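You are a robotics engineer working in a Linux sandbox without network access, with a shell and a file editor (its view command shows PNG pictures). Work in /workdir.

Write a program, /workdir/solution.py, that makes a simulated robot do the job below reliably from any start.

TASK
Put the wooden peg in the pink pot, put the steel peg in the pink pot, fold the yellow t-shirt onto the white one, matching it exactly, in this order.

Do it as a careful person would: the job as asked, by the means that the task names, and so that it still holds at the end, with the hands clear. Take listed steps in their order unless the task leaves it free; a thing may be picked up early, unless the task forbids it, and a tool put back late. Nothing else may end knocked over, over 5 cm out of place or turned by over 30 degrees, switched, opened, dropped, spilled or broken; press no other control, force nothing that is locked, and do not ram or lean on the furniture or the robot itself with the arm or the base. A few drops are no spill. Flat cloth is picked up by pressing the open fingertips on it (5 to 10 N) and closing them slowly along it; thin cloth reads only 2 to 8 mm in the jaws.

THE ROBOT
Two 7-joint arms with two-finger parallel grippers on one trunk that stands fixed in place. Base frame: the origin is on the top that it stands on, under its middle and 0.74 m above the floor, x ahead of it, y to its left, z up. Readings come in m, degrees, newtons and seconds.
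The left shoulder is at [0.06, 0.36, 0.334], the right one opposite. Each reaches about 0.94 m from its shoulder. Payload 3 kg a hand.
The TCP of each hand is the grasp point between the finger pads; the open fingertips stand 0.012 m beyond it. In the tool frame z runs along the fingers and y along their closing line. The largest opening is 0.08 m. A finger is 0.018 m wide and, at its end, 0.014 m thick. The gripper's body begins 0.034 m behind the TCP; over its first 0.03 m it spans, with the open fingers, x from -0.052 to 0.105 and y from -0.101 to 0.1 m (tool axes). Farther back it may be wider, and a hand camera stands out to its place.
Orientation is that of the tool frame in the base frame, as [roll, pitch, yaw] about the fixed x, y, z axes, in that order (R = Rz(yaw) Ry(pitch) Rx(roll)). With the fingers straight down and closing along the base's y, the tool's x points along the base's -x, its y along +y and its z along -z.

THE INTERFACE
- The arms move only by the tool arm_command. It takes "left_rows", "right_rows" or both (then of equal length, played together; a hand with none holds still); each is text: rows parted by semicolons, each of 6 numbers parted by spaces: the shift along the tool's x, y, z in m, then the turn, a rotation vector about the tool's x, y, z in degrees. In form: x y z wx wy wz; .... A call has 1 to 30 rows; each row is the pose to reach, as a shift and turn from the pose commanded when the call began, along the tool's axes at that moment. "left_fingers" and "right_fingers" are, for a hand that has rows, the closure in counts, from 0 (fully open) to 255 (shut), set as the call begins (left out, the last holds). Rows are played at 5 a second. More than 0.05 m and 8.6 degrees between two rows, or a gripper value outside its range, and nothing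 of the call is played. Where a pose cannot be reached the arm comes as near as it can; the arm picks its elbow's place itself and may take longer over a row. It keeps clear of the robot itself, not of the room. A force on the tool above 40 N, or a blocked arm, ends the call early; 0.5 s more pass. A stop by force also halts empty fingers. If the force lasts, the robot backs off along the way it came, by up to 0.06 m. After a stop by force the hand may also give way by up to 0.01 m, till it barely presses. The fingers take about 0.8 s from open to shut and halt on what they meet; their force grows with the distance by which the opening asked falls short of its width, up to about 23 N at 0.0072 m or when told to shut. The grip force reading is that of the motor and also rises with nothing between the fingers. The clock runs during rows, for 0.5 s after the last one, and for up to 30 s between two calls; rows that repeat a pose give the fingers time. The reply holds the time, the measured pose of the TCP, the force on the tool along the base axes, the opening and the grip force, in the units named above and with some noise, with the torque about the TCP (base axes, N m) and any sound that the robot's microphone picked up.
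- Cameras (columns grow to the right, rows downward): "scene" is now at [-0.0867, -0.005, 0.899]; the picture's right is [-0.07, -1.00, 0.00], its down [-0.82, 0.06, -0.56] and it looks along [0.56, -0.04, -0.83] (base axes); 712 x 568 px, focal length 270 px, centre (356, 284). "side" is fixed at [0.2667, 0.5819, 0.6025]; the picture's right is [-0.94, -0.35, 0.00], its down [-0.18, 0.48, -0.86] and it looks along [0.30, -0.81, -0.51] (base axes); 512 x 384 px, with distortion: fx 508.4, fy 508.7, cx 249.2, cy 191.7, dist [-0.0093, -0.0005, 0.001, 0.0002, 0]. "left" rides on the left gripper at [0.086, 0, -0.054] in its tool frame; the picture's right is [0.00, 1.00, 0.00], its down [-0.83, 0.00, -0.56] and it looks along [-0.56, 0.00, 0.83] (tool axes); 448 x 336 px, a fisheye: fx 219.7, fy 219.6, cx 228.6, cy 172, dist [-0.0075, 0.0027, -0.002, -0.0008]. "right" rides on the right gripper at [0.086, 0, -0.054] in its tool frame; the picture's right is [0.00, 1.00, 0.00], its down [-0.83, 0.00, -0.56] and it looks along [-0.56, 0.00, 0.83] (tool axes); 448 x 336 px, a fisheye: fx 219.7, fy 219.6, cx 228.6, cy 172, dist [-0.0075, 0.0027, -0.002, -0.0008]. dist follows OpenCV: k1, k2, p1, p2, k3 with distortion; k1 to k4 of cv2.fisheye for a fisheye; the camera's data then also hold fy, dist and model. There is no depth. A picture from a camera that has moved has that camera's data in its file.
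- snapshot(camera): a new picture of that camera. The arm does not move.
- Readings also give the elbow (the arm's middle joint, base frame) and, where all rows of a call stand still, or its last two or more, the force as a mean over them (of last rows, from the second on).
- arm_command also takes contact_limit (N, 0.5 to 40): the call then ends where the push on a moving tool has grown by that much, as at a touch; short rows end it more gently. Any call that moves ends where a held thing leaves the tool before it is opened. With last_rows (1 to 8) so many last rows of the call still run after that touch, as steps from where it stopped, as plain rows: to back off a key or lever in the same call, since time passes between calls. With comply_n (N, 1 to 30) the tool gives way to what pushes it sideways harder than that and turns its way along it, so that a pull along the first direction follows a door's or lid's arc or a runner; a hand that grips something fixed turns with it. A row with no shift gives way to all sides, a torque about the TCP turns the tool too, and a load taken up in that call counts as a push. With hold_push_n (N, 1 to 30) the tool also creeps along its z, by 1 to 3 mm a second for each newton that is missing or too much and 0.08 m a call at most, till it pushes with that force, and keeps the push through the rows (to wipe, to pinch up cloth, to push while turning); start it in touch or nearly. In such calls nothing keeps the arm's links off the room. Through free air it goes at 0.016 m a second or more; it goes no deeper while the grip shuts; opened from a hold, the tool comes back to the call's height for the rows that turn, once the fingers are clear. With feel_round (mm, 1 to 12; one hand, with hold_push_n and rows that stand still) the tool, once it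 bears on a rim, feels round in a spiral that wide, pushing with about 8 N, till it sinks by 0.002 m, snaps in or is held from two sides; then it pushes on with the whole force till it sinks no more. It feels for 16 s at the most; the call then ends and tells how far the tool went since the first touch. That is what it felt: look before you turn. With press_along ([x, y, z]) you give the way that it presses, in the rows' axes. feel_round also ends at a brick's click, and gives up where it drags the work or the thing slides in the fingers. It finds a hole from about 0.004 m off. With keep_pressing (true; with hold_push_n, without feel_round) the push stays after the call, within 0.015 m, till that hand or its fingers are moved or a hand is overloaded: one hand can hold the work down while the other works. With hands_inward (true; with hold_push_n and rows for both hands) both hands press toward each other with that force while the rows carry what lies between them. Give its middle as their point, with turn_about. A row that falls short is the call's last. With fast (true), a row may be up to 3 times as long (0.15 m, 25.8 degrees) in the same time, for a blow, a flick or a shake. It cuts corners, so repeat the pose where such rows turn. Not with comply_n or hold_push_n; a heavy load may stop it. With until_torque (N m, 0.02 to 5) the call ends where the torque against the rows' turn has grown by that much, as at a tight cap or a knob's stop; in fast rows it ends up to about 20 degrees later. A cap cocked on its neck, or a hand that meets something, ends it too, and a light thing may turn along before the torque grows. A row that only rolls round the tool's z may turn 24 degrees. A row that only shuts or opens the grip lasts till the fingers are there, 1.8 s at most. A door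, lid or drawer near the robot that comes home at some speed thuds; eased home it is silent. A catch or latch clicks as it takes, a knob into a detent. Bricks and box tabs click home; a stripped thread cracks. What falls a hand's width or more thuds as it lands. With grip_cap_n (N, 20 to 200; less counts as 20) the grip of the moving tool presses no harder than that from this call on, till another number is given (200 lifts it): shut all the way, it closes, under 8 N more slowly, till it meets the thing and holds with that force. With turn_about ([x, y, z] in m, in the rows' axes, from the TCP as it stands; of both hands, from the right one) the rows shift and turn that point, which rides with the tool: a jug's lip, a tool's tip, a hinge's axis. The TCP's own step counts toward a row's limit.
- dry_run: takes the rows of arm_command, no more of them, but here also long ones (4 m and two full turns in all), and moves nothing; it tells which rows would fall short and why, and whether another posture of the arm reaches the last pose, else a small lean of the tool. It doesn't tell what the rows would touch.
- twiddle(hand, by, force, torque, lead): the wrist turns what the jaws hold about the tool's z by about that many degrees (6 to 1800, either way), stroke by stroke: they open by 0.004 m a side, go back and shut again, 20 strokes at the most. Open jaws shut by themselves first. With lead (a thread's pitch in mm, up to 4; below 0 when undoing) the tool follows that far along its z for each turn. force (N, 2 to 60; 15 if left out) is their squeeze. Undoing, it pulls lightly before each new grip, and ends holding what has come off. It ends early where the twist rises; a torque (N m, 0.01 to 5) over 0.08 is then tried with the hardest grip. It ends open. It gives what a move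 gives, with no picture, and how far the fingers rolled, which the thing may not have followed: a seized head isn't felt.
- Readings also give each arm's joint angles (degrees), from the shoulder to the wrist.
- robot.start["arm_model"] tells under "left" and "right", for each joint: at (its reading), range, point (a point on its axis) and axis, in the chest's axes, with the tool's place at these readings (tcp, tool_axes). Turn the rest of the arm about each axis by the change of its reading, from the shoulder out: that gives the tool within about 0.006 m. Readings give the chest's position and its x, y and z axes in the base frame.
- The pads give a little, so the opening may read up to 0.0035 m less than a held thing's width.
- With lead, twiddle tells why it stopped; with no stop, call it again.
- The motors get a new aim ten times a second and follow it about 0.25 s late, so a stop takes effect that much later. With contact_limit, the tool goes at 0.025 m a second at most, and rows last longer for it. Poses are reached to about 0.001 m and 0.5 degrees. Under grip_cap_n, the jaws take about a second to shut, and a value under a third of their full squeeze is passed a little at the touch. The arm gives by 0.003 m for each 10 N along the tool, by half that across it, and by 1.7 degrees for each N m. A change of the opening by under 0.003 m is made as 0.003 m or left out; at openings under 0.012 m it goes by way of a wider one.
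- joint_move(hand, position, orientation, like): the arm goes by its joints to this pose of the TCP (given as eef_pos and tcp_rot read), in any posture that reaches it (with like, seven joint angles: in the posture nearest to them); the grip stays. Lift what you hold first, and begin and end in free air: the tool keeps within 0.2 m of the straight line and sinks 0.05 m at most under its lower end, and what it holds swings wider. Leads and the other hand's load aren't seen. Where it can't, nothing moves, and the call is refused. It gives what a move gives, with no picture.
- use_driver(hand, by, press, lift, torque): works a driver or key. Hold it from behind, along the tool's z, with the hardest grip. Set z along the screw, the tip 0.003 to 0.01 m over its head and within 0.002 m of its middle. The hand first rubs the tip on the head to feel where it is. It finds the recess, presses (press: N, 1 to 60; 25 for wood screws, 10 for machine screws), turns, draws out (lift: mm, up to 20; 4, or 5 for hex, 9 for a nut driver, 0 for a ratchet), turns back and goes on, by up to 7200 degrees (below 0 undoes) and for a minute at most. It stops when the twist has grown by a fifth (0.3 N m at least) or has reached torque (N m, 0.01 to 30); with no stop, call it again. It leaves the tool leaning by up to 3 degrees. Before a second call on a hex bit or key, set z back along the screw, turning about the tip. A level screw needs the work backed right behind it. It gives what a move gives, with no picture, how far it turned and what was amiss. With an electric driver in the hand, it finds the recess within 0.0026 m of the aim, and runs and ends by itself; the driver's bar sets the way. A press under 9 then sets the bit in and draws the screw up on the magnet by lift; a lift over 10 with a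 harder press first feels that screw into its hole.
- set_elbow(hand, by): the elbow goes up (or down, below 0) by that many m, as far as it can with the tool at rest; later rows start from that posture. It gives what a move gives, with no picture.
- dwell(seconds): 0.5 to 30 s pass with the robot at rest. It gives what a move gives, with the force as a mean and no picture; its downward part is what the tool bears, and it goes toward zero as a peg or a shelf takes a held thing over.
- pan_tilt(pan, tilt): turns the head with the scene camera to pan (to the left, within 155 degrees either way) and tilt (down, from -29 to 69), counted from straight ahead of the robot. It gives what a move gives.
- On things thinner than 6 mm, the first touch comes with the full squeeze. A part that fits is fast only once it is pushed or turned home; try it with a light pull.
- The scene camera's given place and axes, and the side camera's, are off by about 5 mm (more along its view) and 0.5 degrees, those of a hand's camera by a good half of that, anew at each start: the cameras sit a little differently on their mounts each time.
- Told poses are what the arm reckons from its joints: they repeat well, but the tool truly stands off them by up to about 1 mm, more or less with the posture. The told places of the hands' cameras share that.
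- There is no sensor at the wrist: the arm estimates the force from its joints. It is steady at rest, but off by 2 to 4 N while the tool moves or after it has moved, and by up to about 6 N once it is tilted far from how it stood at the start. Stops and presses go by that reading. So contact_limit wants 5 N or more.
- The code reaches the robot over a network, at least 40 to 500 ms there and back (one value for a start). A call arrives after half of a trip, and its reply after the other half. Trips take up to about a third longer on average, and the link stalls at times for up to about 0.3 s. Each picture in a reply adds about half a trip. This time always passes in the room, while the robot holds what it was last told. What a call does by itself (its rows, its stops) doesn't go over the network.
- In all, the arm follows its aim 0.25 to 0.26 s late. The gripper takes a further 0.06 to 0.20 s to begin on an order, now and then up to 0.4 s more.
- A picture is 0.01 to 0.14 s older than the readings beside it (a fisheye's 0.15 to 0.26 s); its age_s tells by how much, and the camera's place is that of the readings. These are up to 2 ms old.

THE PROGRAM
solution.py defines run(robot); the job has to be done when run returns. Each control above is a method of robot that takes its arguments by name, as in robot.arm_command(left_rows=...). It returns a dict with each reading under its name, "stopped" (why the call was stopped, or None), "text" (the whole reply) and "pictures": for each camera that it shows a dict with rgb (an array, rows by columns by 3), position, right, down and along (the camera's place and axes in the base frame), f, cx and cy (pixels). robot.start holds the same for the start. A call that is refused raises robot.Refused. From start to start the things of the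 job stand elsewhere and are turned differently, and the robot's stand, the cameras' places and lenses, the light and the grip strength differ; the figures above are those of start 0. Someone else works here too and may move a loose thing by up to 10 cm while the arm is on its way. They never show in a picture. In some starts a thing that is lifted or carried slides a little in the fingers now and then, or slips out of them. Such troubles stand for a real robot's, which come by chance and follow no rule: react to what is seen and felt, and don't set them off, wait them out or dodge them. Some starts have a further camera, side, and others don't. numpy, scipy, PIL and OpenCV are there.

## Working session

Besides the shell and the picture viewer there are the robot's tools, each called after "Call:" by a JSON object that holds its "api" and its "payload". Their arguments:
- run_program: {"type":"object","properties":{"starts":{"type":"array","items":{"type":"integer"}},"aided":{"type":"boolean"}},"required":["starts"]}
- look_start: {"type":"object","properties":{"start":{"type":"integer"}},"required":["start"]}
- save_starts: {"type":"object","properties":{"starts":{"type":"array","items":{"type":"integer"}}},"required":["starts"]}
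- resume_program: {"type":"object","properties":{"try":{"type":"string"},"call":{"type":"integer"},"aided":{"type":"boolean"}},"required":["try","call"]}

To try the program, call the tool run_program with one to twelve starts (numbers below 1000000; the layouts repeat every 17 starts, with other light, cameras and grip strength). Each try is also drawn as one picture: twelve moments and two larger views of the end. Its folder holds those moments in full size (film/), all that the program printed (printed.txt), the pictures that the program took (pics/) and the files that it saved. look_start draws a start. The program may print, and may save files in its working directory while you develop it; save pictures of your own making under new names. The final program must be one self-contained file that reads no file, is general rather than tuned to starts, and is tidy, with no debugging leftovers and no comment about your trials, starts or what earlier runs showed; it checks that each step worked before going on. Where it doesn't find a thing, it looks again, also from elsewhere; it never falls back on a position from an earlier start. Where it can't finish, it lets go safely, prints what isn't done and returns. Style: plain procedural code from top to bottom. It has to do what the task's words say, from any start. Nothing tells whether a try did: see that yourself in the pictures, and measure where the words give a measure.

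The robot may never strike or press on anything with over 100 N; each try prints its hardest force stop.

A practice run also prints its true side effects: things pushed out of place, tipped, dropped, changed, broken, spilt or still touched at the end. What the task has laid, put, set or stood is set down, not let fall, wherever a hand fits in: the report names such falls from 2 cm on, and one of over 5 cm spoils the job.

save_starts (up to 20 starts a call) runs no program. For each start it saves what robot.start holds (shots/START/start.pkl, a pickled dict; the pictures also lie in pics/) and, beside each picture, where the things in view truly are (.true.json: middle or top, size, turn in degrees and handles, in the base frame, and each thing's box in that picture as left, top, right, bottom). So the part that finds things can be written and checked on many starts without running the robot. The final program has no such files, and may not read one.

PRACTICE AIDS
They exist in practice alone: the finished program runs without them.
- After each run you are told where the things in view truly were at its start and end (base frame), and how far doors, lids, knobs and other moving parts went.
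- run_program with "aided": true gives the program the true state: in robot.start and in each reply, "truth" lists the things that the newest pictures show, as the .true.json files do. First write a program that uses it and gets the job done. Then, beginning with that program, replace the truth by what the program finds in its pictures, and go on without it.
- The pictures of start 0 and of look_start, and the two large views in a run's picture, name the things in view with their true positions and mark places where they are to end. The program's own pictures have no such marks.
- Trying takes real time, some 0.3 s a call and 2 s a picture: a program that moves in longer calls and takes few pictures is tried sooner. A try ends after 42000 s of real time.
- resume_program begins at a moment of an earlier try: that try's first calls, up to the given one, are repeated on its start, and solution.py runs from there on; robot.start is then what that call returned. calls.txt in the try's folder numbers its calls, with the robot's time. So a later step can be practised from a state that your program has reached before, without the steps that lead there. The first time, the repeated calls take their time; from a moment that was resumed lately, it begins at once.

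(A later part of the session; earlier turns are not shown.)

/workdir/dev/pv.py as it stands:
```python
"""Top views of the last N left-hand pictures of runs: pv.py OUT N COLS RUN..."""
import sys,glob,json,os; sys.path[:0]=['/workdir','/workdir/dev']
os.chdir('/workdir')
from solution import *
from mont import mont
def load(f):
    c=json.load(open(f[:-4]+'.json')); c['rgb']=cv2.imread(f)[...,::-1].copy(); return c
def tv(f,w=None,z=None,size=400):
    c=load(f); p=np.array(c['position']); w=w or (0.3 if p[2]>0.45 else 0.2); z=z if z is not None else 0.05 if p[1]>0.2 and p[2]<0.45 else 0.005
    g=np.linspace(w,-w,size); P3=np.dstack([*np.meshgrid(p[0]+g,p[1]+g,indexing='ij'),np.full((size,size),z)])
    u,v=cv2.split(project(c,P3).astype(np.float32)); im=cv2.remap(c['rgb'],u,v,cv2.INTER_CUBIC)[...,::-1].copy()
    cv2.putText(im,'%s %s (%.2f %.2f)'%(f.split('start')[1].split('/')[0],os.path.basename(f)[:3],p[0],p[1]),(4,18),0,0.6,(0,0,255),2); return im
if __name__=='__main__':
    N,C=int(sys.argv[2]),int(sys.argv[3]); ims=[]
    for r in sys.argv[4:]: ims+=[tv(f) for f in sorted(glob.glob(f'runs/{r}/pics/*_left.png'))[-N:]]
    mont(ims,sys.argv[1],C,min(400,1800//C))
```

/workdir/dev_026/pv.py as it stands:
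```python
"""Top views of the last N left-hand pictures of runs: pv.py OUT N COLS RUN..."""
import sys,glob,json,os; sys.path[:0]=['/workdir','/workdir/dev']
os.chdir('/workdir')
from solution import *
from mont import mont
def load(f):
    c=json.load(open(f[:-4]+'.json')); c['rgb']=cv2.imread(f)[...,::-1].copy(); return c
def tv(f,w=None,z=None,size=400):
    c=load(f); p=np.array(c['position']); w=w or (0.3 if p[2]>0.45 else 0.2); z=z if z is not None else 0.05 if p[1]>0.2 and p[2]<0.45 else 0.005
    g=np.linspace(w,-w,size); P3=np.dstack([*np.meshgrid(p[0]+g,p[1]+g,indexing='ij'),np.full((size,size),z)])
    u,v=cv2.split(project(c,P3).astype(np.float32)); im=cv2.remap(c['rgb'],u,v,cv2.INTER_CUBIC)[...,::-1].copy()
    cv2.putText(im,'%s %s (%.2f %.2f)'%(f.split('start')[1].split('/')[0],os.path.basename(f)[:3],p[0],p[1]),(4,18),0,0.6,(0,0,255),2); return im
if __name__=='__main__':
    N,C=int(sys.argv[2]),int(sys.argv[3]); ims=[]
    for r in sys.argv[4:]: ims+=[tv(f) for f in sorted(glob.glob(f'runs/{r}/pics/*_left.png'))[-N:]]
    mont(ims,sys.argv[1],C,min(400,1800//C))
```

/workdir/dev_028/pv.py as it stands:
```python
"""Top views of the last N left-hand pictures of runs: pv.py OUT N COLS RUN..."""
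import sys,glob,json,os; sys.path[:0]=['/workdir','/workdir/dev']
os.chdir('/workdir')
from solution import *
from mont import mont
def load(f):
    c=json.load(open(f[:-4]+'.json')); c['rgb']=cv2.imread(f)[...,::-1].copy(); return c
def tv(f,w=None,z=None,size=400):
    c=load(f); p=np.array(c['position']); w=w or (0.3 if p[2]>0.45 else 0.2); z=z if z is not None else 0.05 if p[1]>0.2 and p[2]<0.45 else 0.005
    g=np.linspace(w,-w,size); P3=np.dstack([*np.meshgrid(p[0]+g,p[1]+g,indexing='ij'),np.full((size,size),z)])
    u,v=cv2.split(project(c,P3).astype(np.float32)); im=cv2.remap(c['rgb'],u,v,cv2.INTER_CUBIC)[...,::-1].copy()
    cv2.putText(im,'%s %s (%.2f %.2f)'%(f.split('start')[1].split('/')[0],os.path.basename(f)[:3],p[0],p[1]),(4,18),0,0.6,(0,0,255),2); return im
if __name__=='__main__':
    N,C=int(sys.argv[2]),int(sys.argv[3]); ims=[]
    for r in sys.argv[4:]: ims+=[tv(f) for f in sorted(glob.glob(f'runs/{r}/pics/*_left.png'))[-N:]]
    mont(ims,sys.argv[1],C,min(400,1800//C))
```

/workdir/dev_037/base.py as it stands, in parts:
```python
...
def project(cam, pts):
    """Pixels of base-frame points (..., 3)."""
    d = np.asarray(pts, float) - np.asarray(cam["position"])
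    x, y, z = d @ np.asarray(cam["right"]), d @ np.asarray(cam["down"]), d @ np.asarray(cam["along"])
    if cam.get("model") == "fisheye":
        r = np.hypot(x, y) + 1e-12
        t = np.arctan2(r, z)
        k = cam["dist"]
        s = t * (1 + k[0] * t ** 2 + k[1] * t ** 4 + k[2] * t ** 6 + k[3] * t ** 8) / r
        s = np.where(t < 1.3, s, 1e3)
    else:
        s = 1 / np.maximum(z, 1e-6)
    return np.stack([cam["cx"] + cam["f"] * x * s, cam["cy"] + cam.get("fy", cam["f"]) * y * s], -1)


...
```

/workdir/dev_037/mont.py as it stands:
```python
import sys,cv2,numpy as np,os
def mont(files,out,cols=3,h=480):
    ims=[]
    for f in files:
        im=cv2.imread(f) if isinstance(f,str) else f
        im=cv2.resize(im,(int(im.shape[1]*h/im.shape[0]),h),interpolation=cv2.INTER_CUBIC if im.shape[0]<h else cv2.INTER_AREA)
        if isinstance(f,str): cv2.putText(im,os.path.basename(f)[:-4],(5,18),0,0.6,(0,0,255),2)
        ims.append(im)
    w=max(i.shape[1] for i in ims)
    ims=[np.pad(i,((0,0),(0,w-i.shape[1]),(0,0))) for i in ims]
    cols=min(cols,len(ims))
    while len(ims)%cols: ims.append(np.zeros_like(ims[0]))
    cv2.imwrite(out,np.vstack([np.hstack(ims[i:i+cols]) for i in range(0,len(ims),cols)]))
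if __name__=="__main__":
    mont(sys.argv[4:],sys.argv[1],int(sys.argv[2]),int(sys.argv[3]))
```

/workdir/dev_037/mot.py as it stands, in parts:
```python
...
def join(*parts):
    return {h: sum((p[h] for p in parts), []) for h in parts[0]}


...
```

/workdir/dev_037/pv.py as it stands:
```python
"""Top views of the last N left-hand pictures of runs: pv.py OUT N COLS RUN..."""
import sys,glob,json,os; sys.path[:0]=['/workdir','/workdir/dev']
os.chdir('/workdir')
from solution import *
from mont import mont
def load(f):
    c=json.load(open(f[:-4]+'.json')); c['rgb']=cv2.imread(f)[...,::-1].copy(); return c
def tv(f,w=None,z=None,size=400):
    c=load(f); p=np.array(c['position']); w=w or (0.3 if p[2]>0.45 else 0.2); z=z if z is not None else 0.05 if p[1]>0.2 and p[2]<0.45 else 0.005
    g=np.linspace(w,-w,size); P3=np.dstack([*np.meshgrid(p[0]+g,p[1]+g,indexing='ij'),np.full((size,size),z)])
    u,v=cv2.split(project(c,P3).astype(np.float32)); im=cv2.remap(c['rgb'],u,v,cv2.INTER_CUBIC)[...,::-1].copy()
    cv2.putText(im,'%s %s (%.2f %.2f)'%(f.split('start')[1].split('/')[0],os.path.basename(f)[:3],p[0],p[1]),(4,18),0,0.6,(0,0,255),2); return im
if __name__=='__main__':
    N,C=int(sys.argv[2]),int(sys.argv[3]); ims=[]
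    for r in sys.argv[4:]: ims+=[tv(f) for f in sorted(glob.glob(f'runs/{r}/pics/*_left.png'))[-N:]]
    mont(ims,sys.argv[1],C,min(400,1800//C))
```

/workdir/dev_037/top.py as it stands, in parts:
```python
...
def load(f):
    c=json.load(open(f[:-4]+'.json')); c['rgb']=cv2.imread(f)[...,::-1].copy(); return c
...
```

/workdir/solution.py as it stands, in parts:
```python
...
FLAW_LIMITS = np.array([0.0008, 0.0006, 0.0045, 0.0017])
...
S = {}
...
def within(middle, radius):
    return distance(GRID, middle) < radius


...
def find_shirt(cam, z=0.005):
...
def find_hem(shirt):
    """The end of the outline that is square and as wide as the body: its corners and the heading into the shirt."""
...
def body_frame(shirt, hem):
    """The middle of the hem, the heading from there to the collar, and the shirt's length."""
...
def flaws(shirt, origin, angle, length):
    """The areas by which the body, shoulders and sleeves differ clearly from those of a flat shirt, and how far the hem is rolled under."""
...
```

```bash
cd /workdir; python3 dev/t24.py runs/037_start* 2>&1 | cut -c1-200; python3 dev/pv.py v/m.png 1 4 037_start{294,295,296,297,298,299,300,301,302,303,304,305}
```

```text
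037_start294 [0.213 0.184] s -0.117 0.124 (0.242) t -0.100 0.100 (0.201) widths 0.192 0.197 0.183 print 0.033 0.002
037_start295 [0.202 0.177] s -0.121 0.111 (0.232) t -0.112 0.094 (0.207) widths 0.204 0.193 0.181 print 0.032 -0.017
037_start296 [0.208 0.182] s -0.111 0.120 (0.231) t -0.099 0.092 (0.191) widths 0.189 0.184 0.176 print 0.031 0.001
037_start297 [0.211 0.186] s -0.115 0.120 (0.235) t -0.108 0.091 (0.199) widths 0.194 0.194 0.186 print 0.024 -0.004
037_start298 [0.203 0.186] s -0.106 0.116 (0.223) t -0.104 0.096 (0.200) widths 0.192 0.194 0.182 print 0.037 -0.004
037_start299 [0.209 0.175] s -0.104 0.125 (0.229) t -0.097 0.095 (0.192) widths 0.184 0.184 0.168 print 0.038 0.006
037_start300 [0.205 0.178] s -0.111 0.116 (0.227) t -0.098 0.092 (0.190) widths 0.189 0.180 0.174 print 0.024 -0.004
037_start301 [0.206 0.18 ] s -0.113 0.115 (0.228) t -0.094 0.094 (0.188) widths 0.185 0.183 0.182 print 0.033 -0.013
037_start302 [0.213 0.176] s -0.112 0.117 (0.229) t -0.097 0.090 (0.187) widths 0.173 0.184 0.180 print 0.031 -0.001
037_start303 None 
037_start304 None 
037_start305 [0.205 0.174] s -0.106 0.118 (0.225) t -0.093 0.094 (0.187) widths 0.181 0.186 0.174 print 0.040 -0.008
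```

View /workdir/v/m.png

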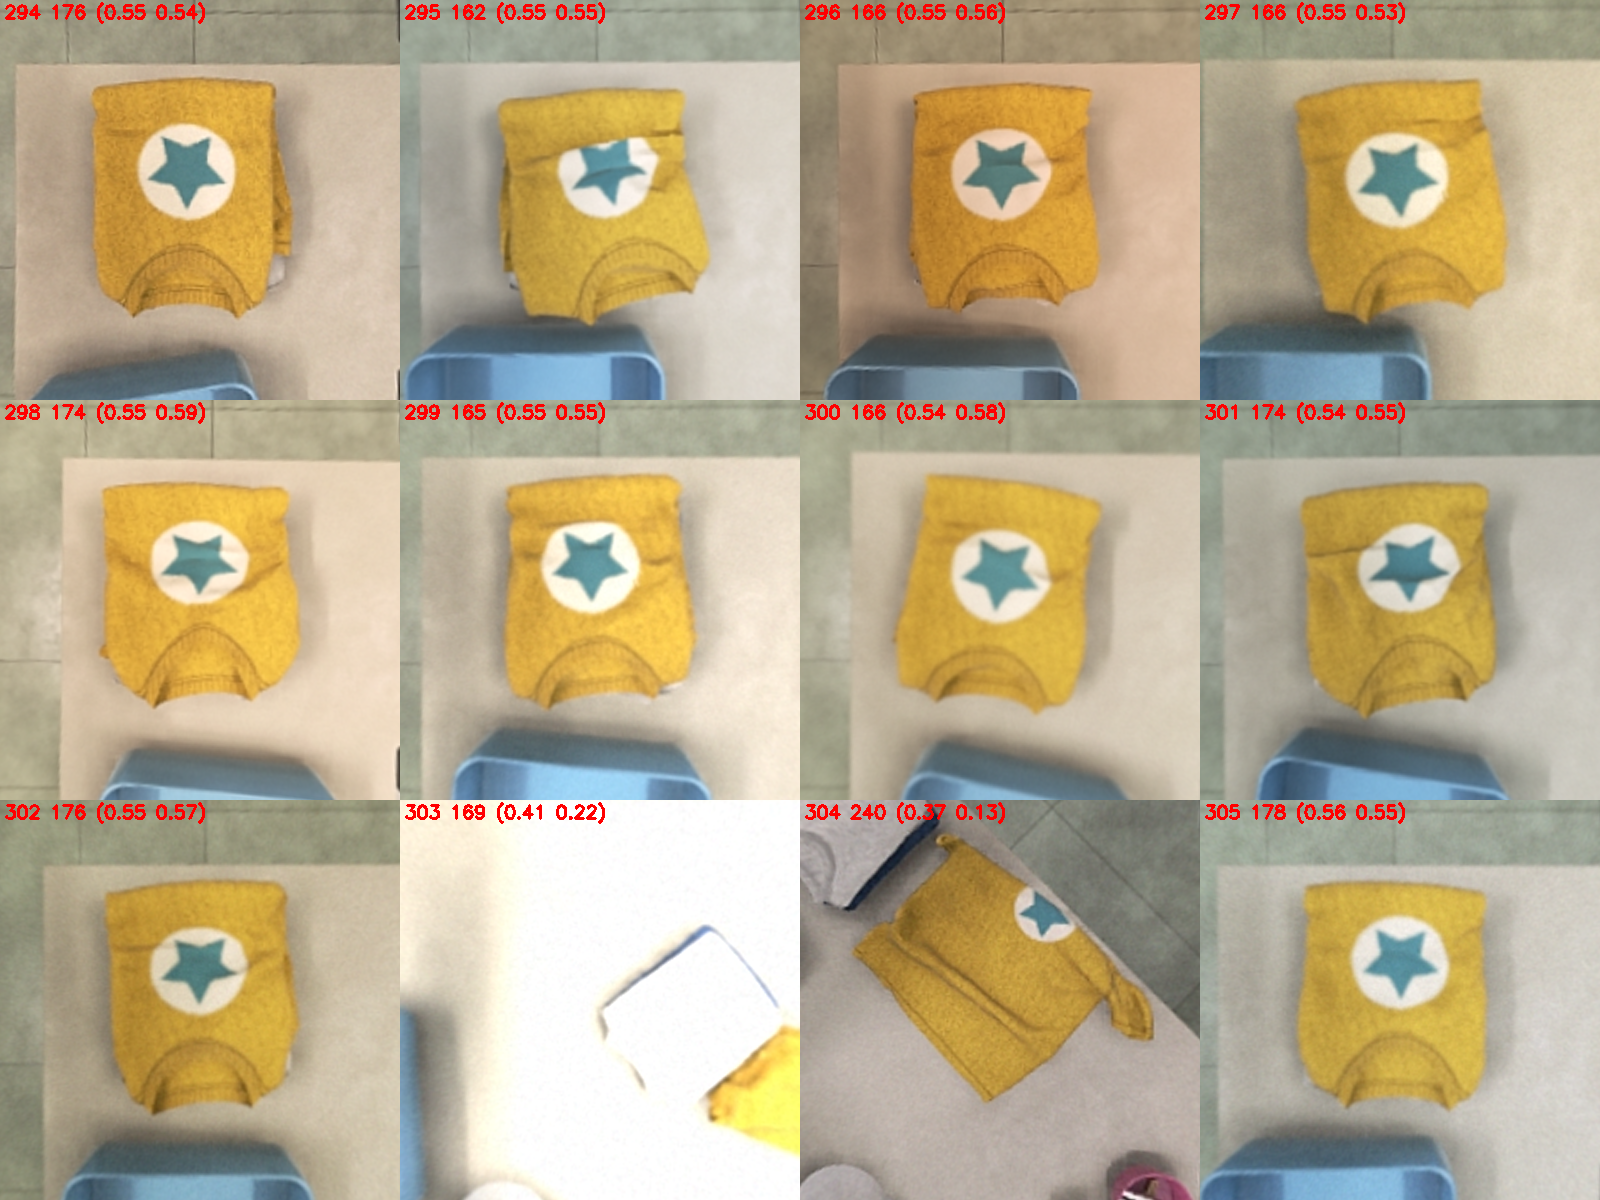

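```bash
cd /workdir; cat > dev/raw.py <<'E'
import sys,glob,os,cv2,numpy as np,json
out,cols=sys.argv[1],int(sys.argv[2]); ims=[]
for f in sys.argv[3:]:
    im=cv2.resize(cv2.imread(f),(448,336)); p=json.load(open(f[:-4]+'.json'))['position']
    cv2.putText(im,'%s (%.2f %.2f %.2f)'%(os.path.basename(f)[:-4],*p),(4,18),0,0.55,(0,0,255),2); ims.append(im)
while len(ims)%cols: ims.append(ims[0]*0)
m=np.vstack([np.hstack(ims[i:i+cols]) for i in range(0,len(ims),cols)]); s=min(1,1800/m.shape[1])
cv2.imwrite(out,cv2.resize(m,None,fx=s,fy=s,interpolation=cv2.INTER_AREA))
E
ls runs/037_start303/pics/*.png | xargs -n1 basename | tr '\n' ' '; python3 dev/raw.py v/m.png 4 runs/037_start303/pics/00[0-3]_{scene,left,right}.png $(ls runs/037_start303/pics/*_left.png | tail -11) 2>&1 | tail -1 || true; python3 dev/raw.py v/m.png 4 runs/037_start303/pics/000_scene.png runs/037_start303/pics/002_left.png runs/037_start303/pics/003_right.png $(ls runs/037_start303/pics/*_left.png | tail -13)
```

```text
000_left.png 000_right.png 000_scene.png 000_side.png 002_left.png 003_right.png 006_right.png 008_right.png 011_right.png 018_right.png 025_right.png 028_right.png 030_right.png 037_right.png 047_right.png 049_left.png 068_left.png 077_scene.png 082_left.png 093_left.png 104_left.png 116_left.png 120_left.png 122_left.png 124_left.png 127_left.png 146_left.png 148_left.png 150_left.png 160_left.png 163_left.png 165_left.png 167_left.png 169_left.png 
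```

View /workdir/v/m.png

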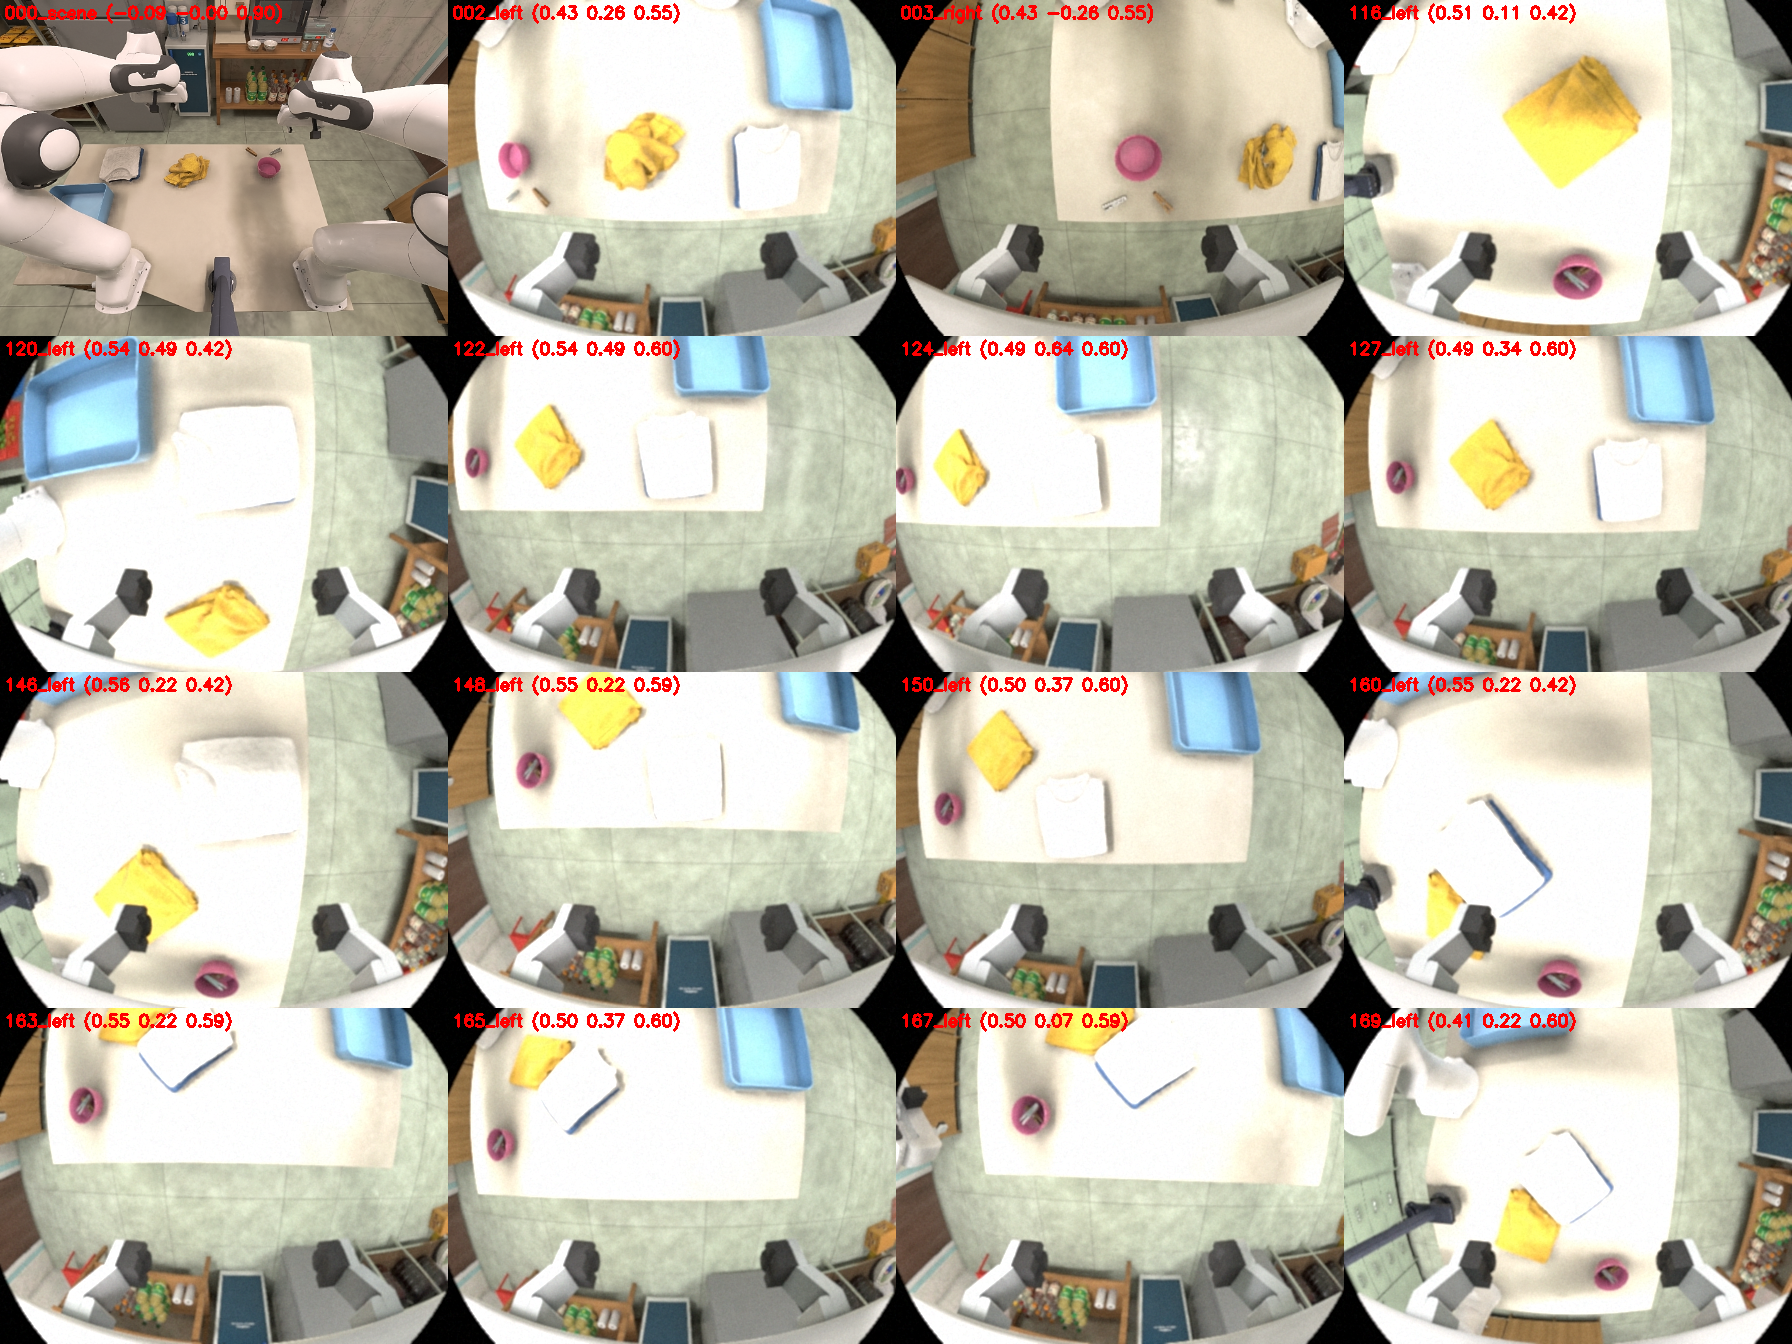

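```bash
cd /workdir; cat > dev/t28.py <<'E'
import glob,cv2,numpy as np,os,re
seen={}
for d in sorted(glob.glob('runs/*_start*'))+glob.glob('shots/*'):
    k=int(re.findall(r'\d+',d)[-1])
    if k in seen: continue
    r=[]
    for cam in ('left','right','scene'):
        fs=sorted(glob.glob(f'{d}/pics/*_{cam}.png'))
        if not fs or not os.path.basename(fs[0]).startswith('000'): break
        im=cv2.imread(fs[1] if len(fs)>1 and cam!='scene' else fs[0]); r+=[(im.min(2)>=250).mean(),(im.max(2)>=252).mean(),np.percentile(im.max(2),90)]
    else: seen[k]=r
a=np.array(list(seen.values())); print(len(a))
for k,r in sorted(seen.items(),key=lambda kv:-max(kv[1][1],kv[1][4]))[:22]: print(k,np.round(r,3))
for i in (2,5,8): print(np.percentile(a[:,i],[0,5,25,50,75,95,100]))
E
python3 dev/t28.py; python3 dev/pv.py v/m.png 14 5 037_start304
```

```text
132
303 [2.34e-01 3.68e-01 2.55e+02 0.00e+00 1.60e-02 2.40e+02 1.00e-03 4.80e-02
 2.26e+02]
302 [0.00e+00 0.00e+00 2.23e+02 2.60e-02 3.01e-01 2.55e+02 1.40e-02 6.10e-02
 2.28e+02]
209 [0.00e+00 0.00e+00 2.10e+02 7.30e-02 2.56e-01 2.55e+02 3.00e-03 1.70e-02
 2.12e+02]
17 [0.00e+00 0.00e+00 2.04e+02 8.00e-02 2.36e-01 2.55e+02 1.80e-02 2.70e-02
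 2.22e+02]
210 [0.00e+00 0.00e+00 2.26e+02 5.40e-02 2.36e-01 2.55e+02 3.00e-03 1.00e-02
 2.12e+02]
245 [2.00e-03 1.58e-01 2.54e+02 0.00e+00 0.00e+00 1.85e+02 0.00e+00 0.00e+00
 2.02e+02]
1001 [0.00e+00 0.00e+00 2.19e+02 1.10e-02 1.41e-01 2.54e+02 3.80e-02 6.30e-02
 2.37e+02]
103 [0.00e+00 0.00e+00 2.27e+02 0.00e+00 1.31e-01 2.53e+02 0.00e+00 9.00e-03
 2.19e+02]
260 [0.00e+00 0.00e+00 1.88e+02 3.20e-02 1.18e-01 2.54e+02 1.00e-03 1.60e-02
 2.17e+02]
220 [0.00e+00 0.00e+00 2.23e+02 0.00e+00 1.16e-01 2.52e+02 1.10e-02 2.90e-02
 2.16e+02]
232 [0.00e+00 0.00e+00 2.21e+02 1.50e-02 1.04e-01 2.52e+02 1.41e-01 2.14e-01
 2.55e+02]
105 [0.00e+00 0.00e+00 2.29e+02 2.00e-03 9.30e-02 2.51e+02 8.40e-02 8.60e-02
 2.45e+02]
113 [0.00e+00 0.00e+00 2.31e+02 0.00e+00 7.80e-02 2.49e+02 5.70e-02 7.00e-02
 2.34e+02]
14 [0.00e+00 0.00e+00 2.33e+02 0.00e+00 7.40e-02 2.46e+02 0.00e+00 0.00e+00
 1.96e+02]
151 [0.00e+00 0.00e+00 1.92e+02 1.00e-03 6.80e-02 2.48e+02 6.00e-02 6.20e-02
 2.32e+02]
4 [1.00e-03 4.10e-02 2.48e+02 0.00e+00 0.00e+00 1.87e+02 6.50e-02 6.60e-02
 2.38e+02]
257 [0.00e+00 0.00e+00 1.98e+02 5.00e-03 3.80e-02 2.46e+02 6.50e-02 7.40e-02
 2.37e+02]
208 [0.00e+00 1.20e-02 2.33e+02 1.00e-03 2.90e-02 2.46e+02 5.00e-03 6.90e-02
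 2.38e+02]
121 [0.00e+00 0.00e+00 2.03e+02 0.00e+00 2.20e-02 2.43e+02 7.00e-03 1.00e-02
 2.04e+02]
304 [0.00e+00 0.00e+00 1.99e+02 4.00e-03 2.20e-02 2.28e+02 1.00e-02 5.70e-02
 2.36e+02]
114 [0.00e+00 0.00e+00 2.27e+02 0.00e+00 2.00e-02 2.44e+02 0.00e+00 0.00e+00
 2.08e+02]
123 [0.00e+00 0.00e+00 2.13e+02 0.00e+00 1.90e-02 2.23e+02 0.00e+00 0.00e+00
 2.11e+02]
[135.   184.55 198.   210.5  223.25 240.   255.  ]
[170.   179.55 197.   214.   228.5  252.45 255.  ]
[184.   194.1  205.   217.   229.25 245.45 255.  ]
```

View /workdir/v/m.png

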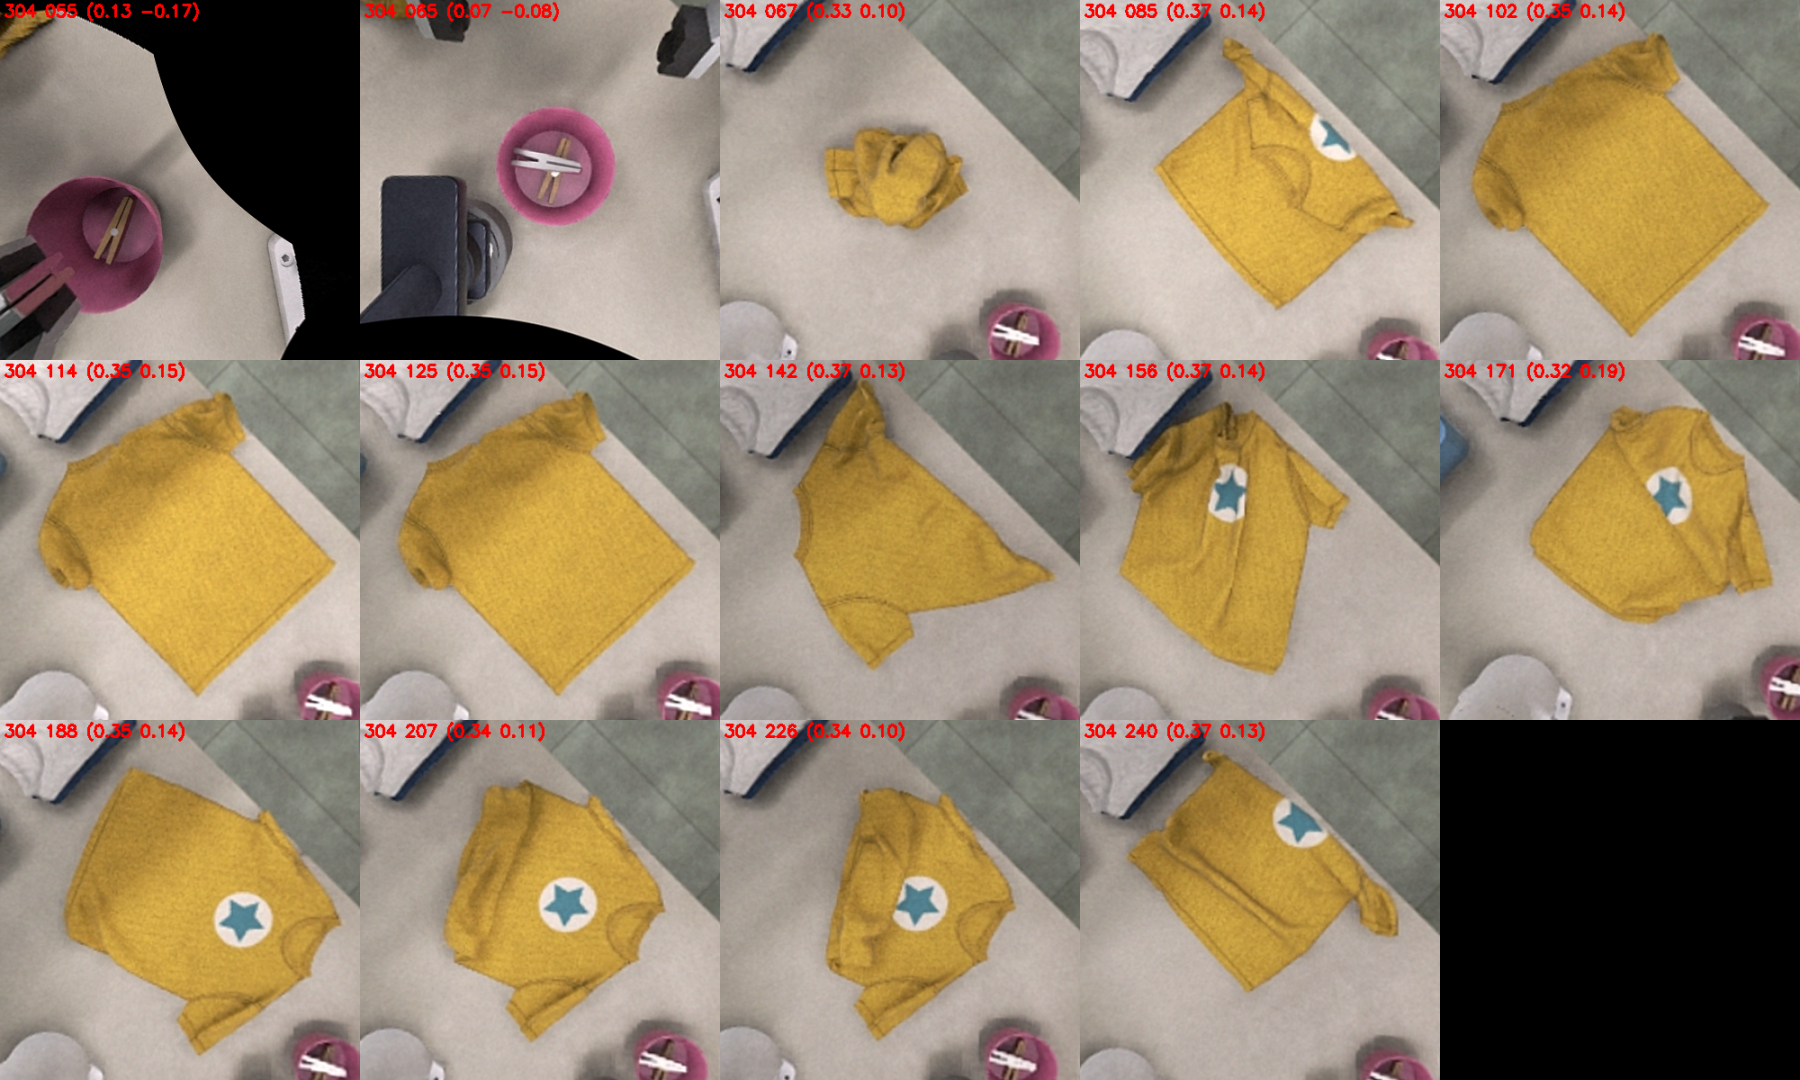

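```bash
cd /workdir; cat > dev/t29.py <<'E'
import sys,glob,os; sys.path[:0]=['/workdir','/workdir/dev']
from pv import *
import solution as M
M.say=lambda *a:None
def f(r):
    S['near']=within(np.array([0.35,0.1]),0.62); out=[]
    for f in sorted(glob.glob(f'{r}/pics/*_left.png'))[2:]:
        c=load(f)
        if c['position'][2]<0.52: continue
        s=find_shirt(c)
        if not s or s['area']<0.11: continue
        hem=find_hem(s); o,a,l=body_frame(s,hem); w=flaws(s,o,a,l)
        out.append('%s %s area %.3f print %.4f hem %.2f len %.3f o %s a %.0f flaws/limit %s'%(r[-12:],os.path.basename(f)[:3],s['area'],s['print'],hem['score'],l,o.round(3),a,(w/FLAW_LIMITS).round(2)))
    return '\n'.join(out)
from multiprocessing import Pool
cv2.setNumThreads(1)
for x in Pool(2).map(f,sys.argv[1:]): print(x)
E
python3 dev/t29.py runs/037_start*; awk '$1>=84 && $1<=125' runs/037_start304/calls.txt | tr '\n' ';' | cut -c1-1500; python3 dev/pv.py v/m.png 9 6 037_start295 037_start298
```

```text
037_start294 084 area 0.112 print 0.0000 hem 0.98 len 0.346 o [ 0.419 -0.008] a 87 flaws/limit [ 1.91 26.01  0.77 -2.95]
037_start294 098 area 0.141 print 0.0000 hem 1.00 len 0.436 o [ 0.248 -0.05 ] a 27 flaws/limit [ 0.    0.15  0.09 -0.83]
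037_start295 080 area 0.132 print 0.0000 hem 1.00 len 0.413 o [ 0.256 -0.079] a 32 flaws/limit [ 0.01  0.5   0.55 -2.16]
037_start296 088 area 0.144 print 0.0000 hem 1.00 len 0.432 o [ 0.269 -0.077] a 32 flaws/limit [ 0.    0.    0.19 -1.92]
037_start297 082 area 0.138 print 0.0000 hem 1.00 len 0.425 o [ 0.257 -0.051] a 26 flaws/limit [ 0.    0.31  0.12 -1.65]
037_start298 097 area 0.136 print 0.0000 hem 0.99 len 0.426 o [ 0.255 -0.076] a 29 flaws/limit [ 0.09  0.31  0.02 -2.83]
037_start299 082 area 0.141 print 0.0000 hem 1.00 len 0.431 o [ 0.249 -0.077] a 37 flaws/limit [ 0.    0.    0.02 -0.55]
037_start300 084 area 0.134 print 0.0000 hem 1.00 len 0.419 o [ 0.264 -0.077] a 37 flaws/limit [ 0.    0.1   0.15 -1.87]
037_start301 093 area 0.141 print 0.0000 hem 1.00 len 0.428 o [ 0.261 -0.072] a 32 flaws/limit [ 0.    0.22  0.2  -2.47]
037_start302 100 area 0.134 print 0.0000 hem 1.00 len 0.418 o [ 0.257 -0.053] a 29 flaws/limit [ 0.    0.    0.11 -2.4 ]
037_start303 082 area 0.142 print 0.0000 hem 1.00 len 0.431 o [ 0.256 -0.078] a 36 flaws/limit [ 0.    0.    0.   -1.45]
037_start304 102 area 0.135 print 0.0000 hem 1.00 len 0.423 o [ 0.207 -0.   ] a 49 flaws/limit [ 0.96  3.07  1.   -0.95]
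037_start304 114 area 0.135 print 0.0000 hem 1.00 len 0.423 o [ 0.206 -0.003] a 49 flaws/limit [ 0.85  3.04  0.94 -1.13]
037_start304 125 area 0.135 print 0.0000 hem 1.00 len 0.423 o [ 0.207 -0.003] a 49 flaws/limit [ 1.05  3.04  0.96 -0.73]
037_start304 188 area 0.128 print 0.0021 hem 0.97 len 0.410 o [0.432 0.279] a -115 flaws/limit [ 2.59  6.13  1.06 -7.05]
037_start305 099 area 0.137 print 0.0000 hem 0.99 len 0.426 o [ 0.244 -0.064] a 34 flaws/limit [ 0.    0.18  0.02 -3.06]
84 163.7 s arm_command;85 164.4 s arm_command;86 167.5 s arm_command;87 169.9 s arm_command;88 172.8 s arm_command;89 173.6 s joint_move;90 173.7 s snapshot;91 177.5 s arm_command;92 180.0 s joint_move;93 183.7 s arm_command;94 184.4 s arm_command;95 185.2 s arm_command;96 188.3 s arm_command;97 190.7 s arm_command;98 193.6 s arm_command;99 193.6 s snapshot;100 200.5 s arm_command;101 202.8 s joint_move;102 206.9 s joint_move;103 210.1 s arm_command;104 216.3 s arm_command;105 219.7 s arm_command;106 220.4 s arm_command;107 221.2 s arm_command;108 224.5 s arm_command;109 228.8 s arm_command;110 231.7 s arm_command;111 234.5 s arm_command;112 236.8 s joint_move;113 236.9 s snapshot;114 241.6 s arm_command;115 243.3 s joint_move;116 245.8 s arm_command;117 247.8 s arm_command;118 250.7 s arm_command;119 252.9 s arm_command;120 253.6 s arm_command;121 256.2 s arm_command;122 259.7 s arm_command;123 262.8 s arm_command;124 265.5 s arm_command;125 265.6 s snapshot;
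```

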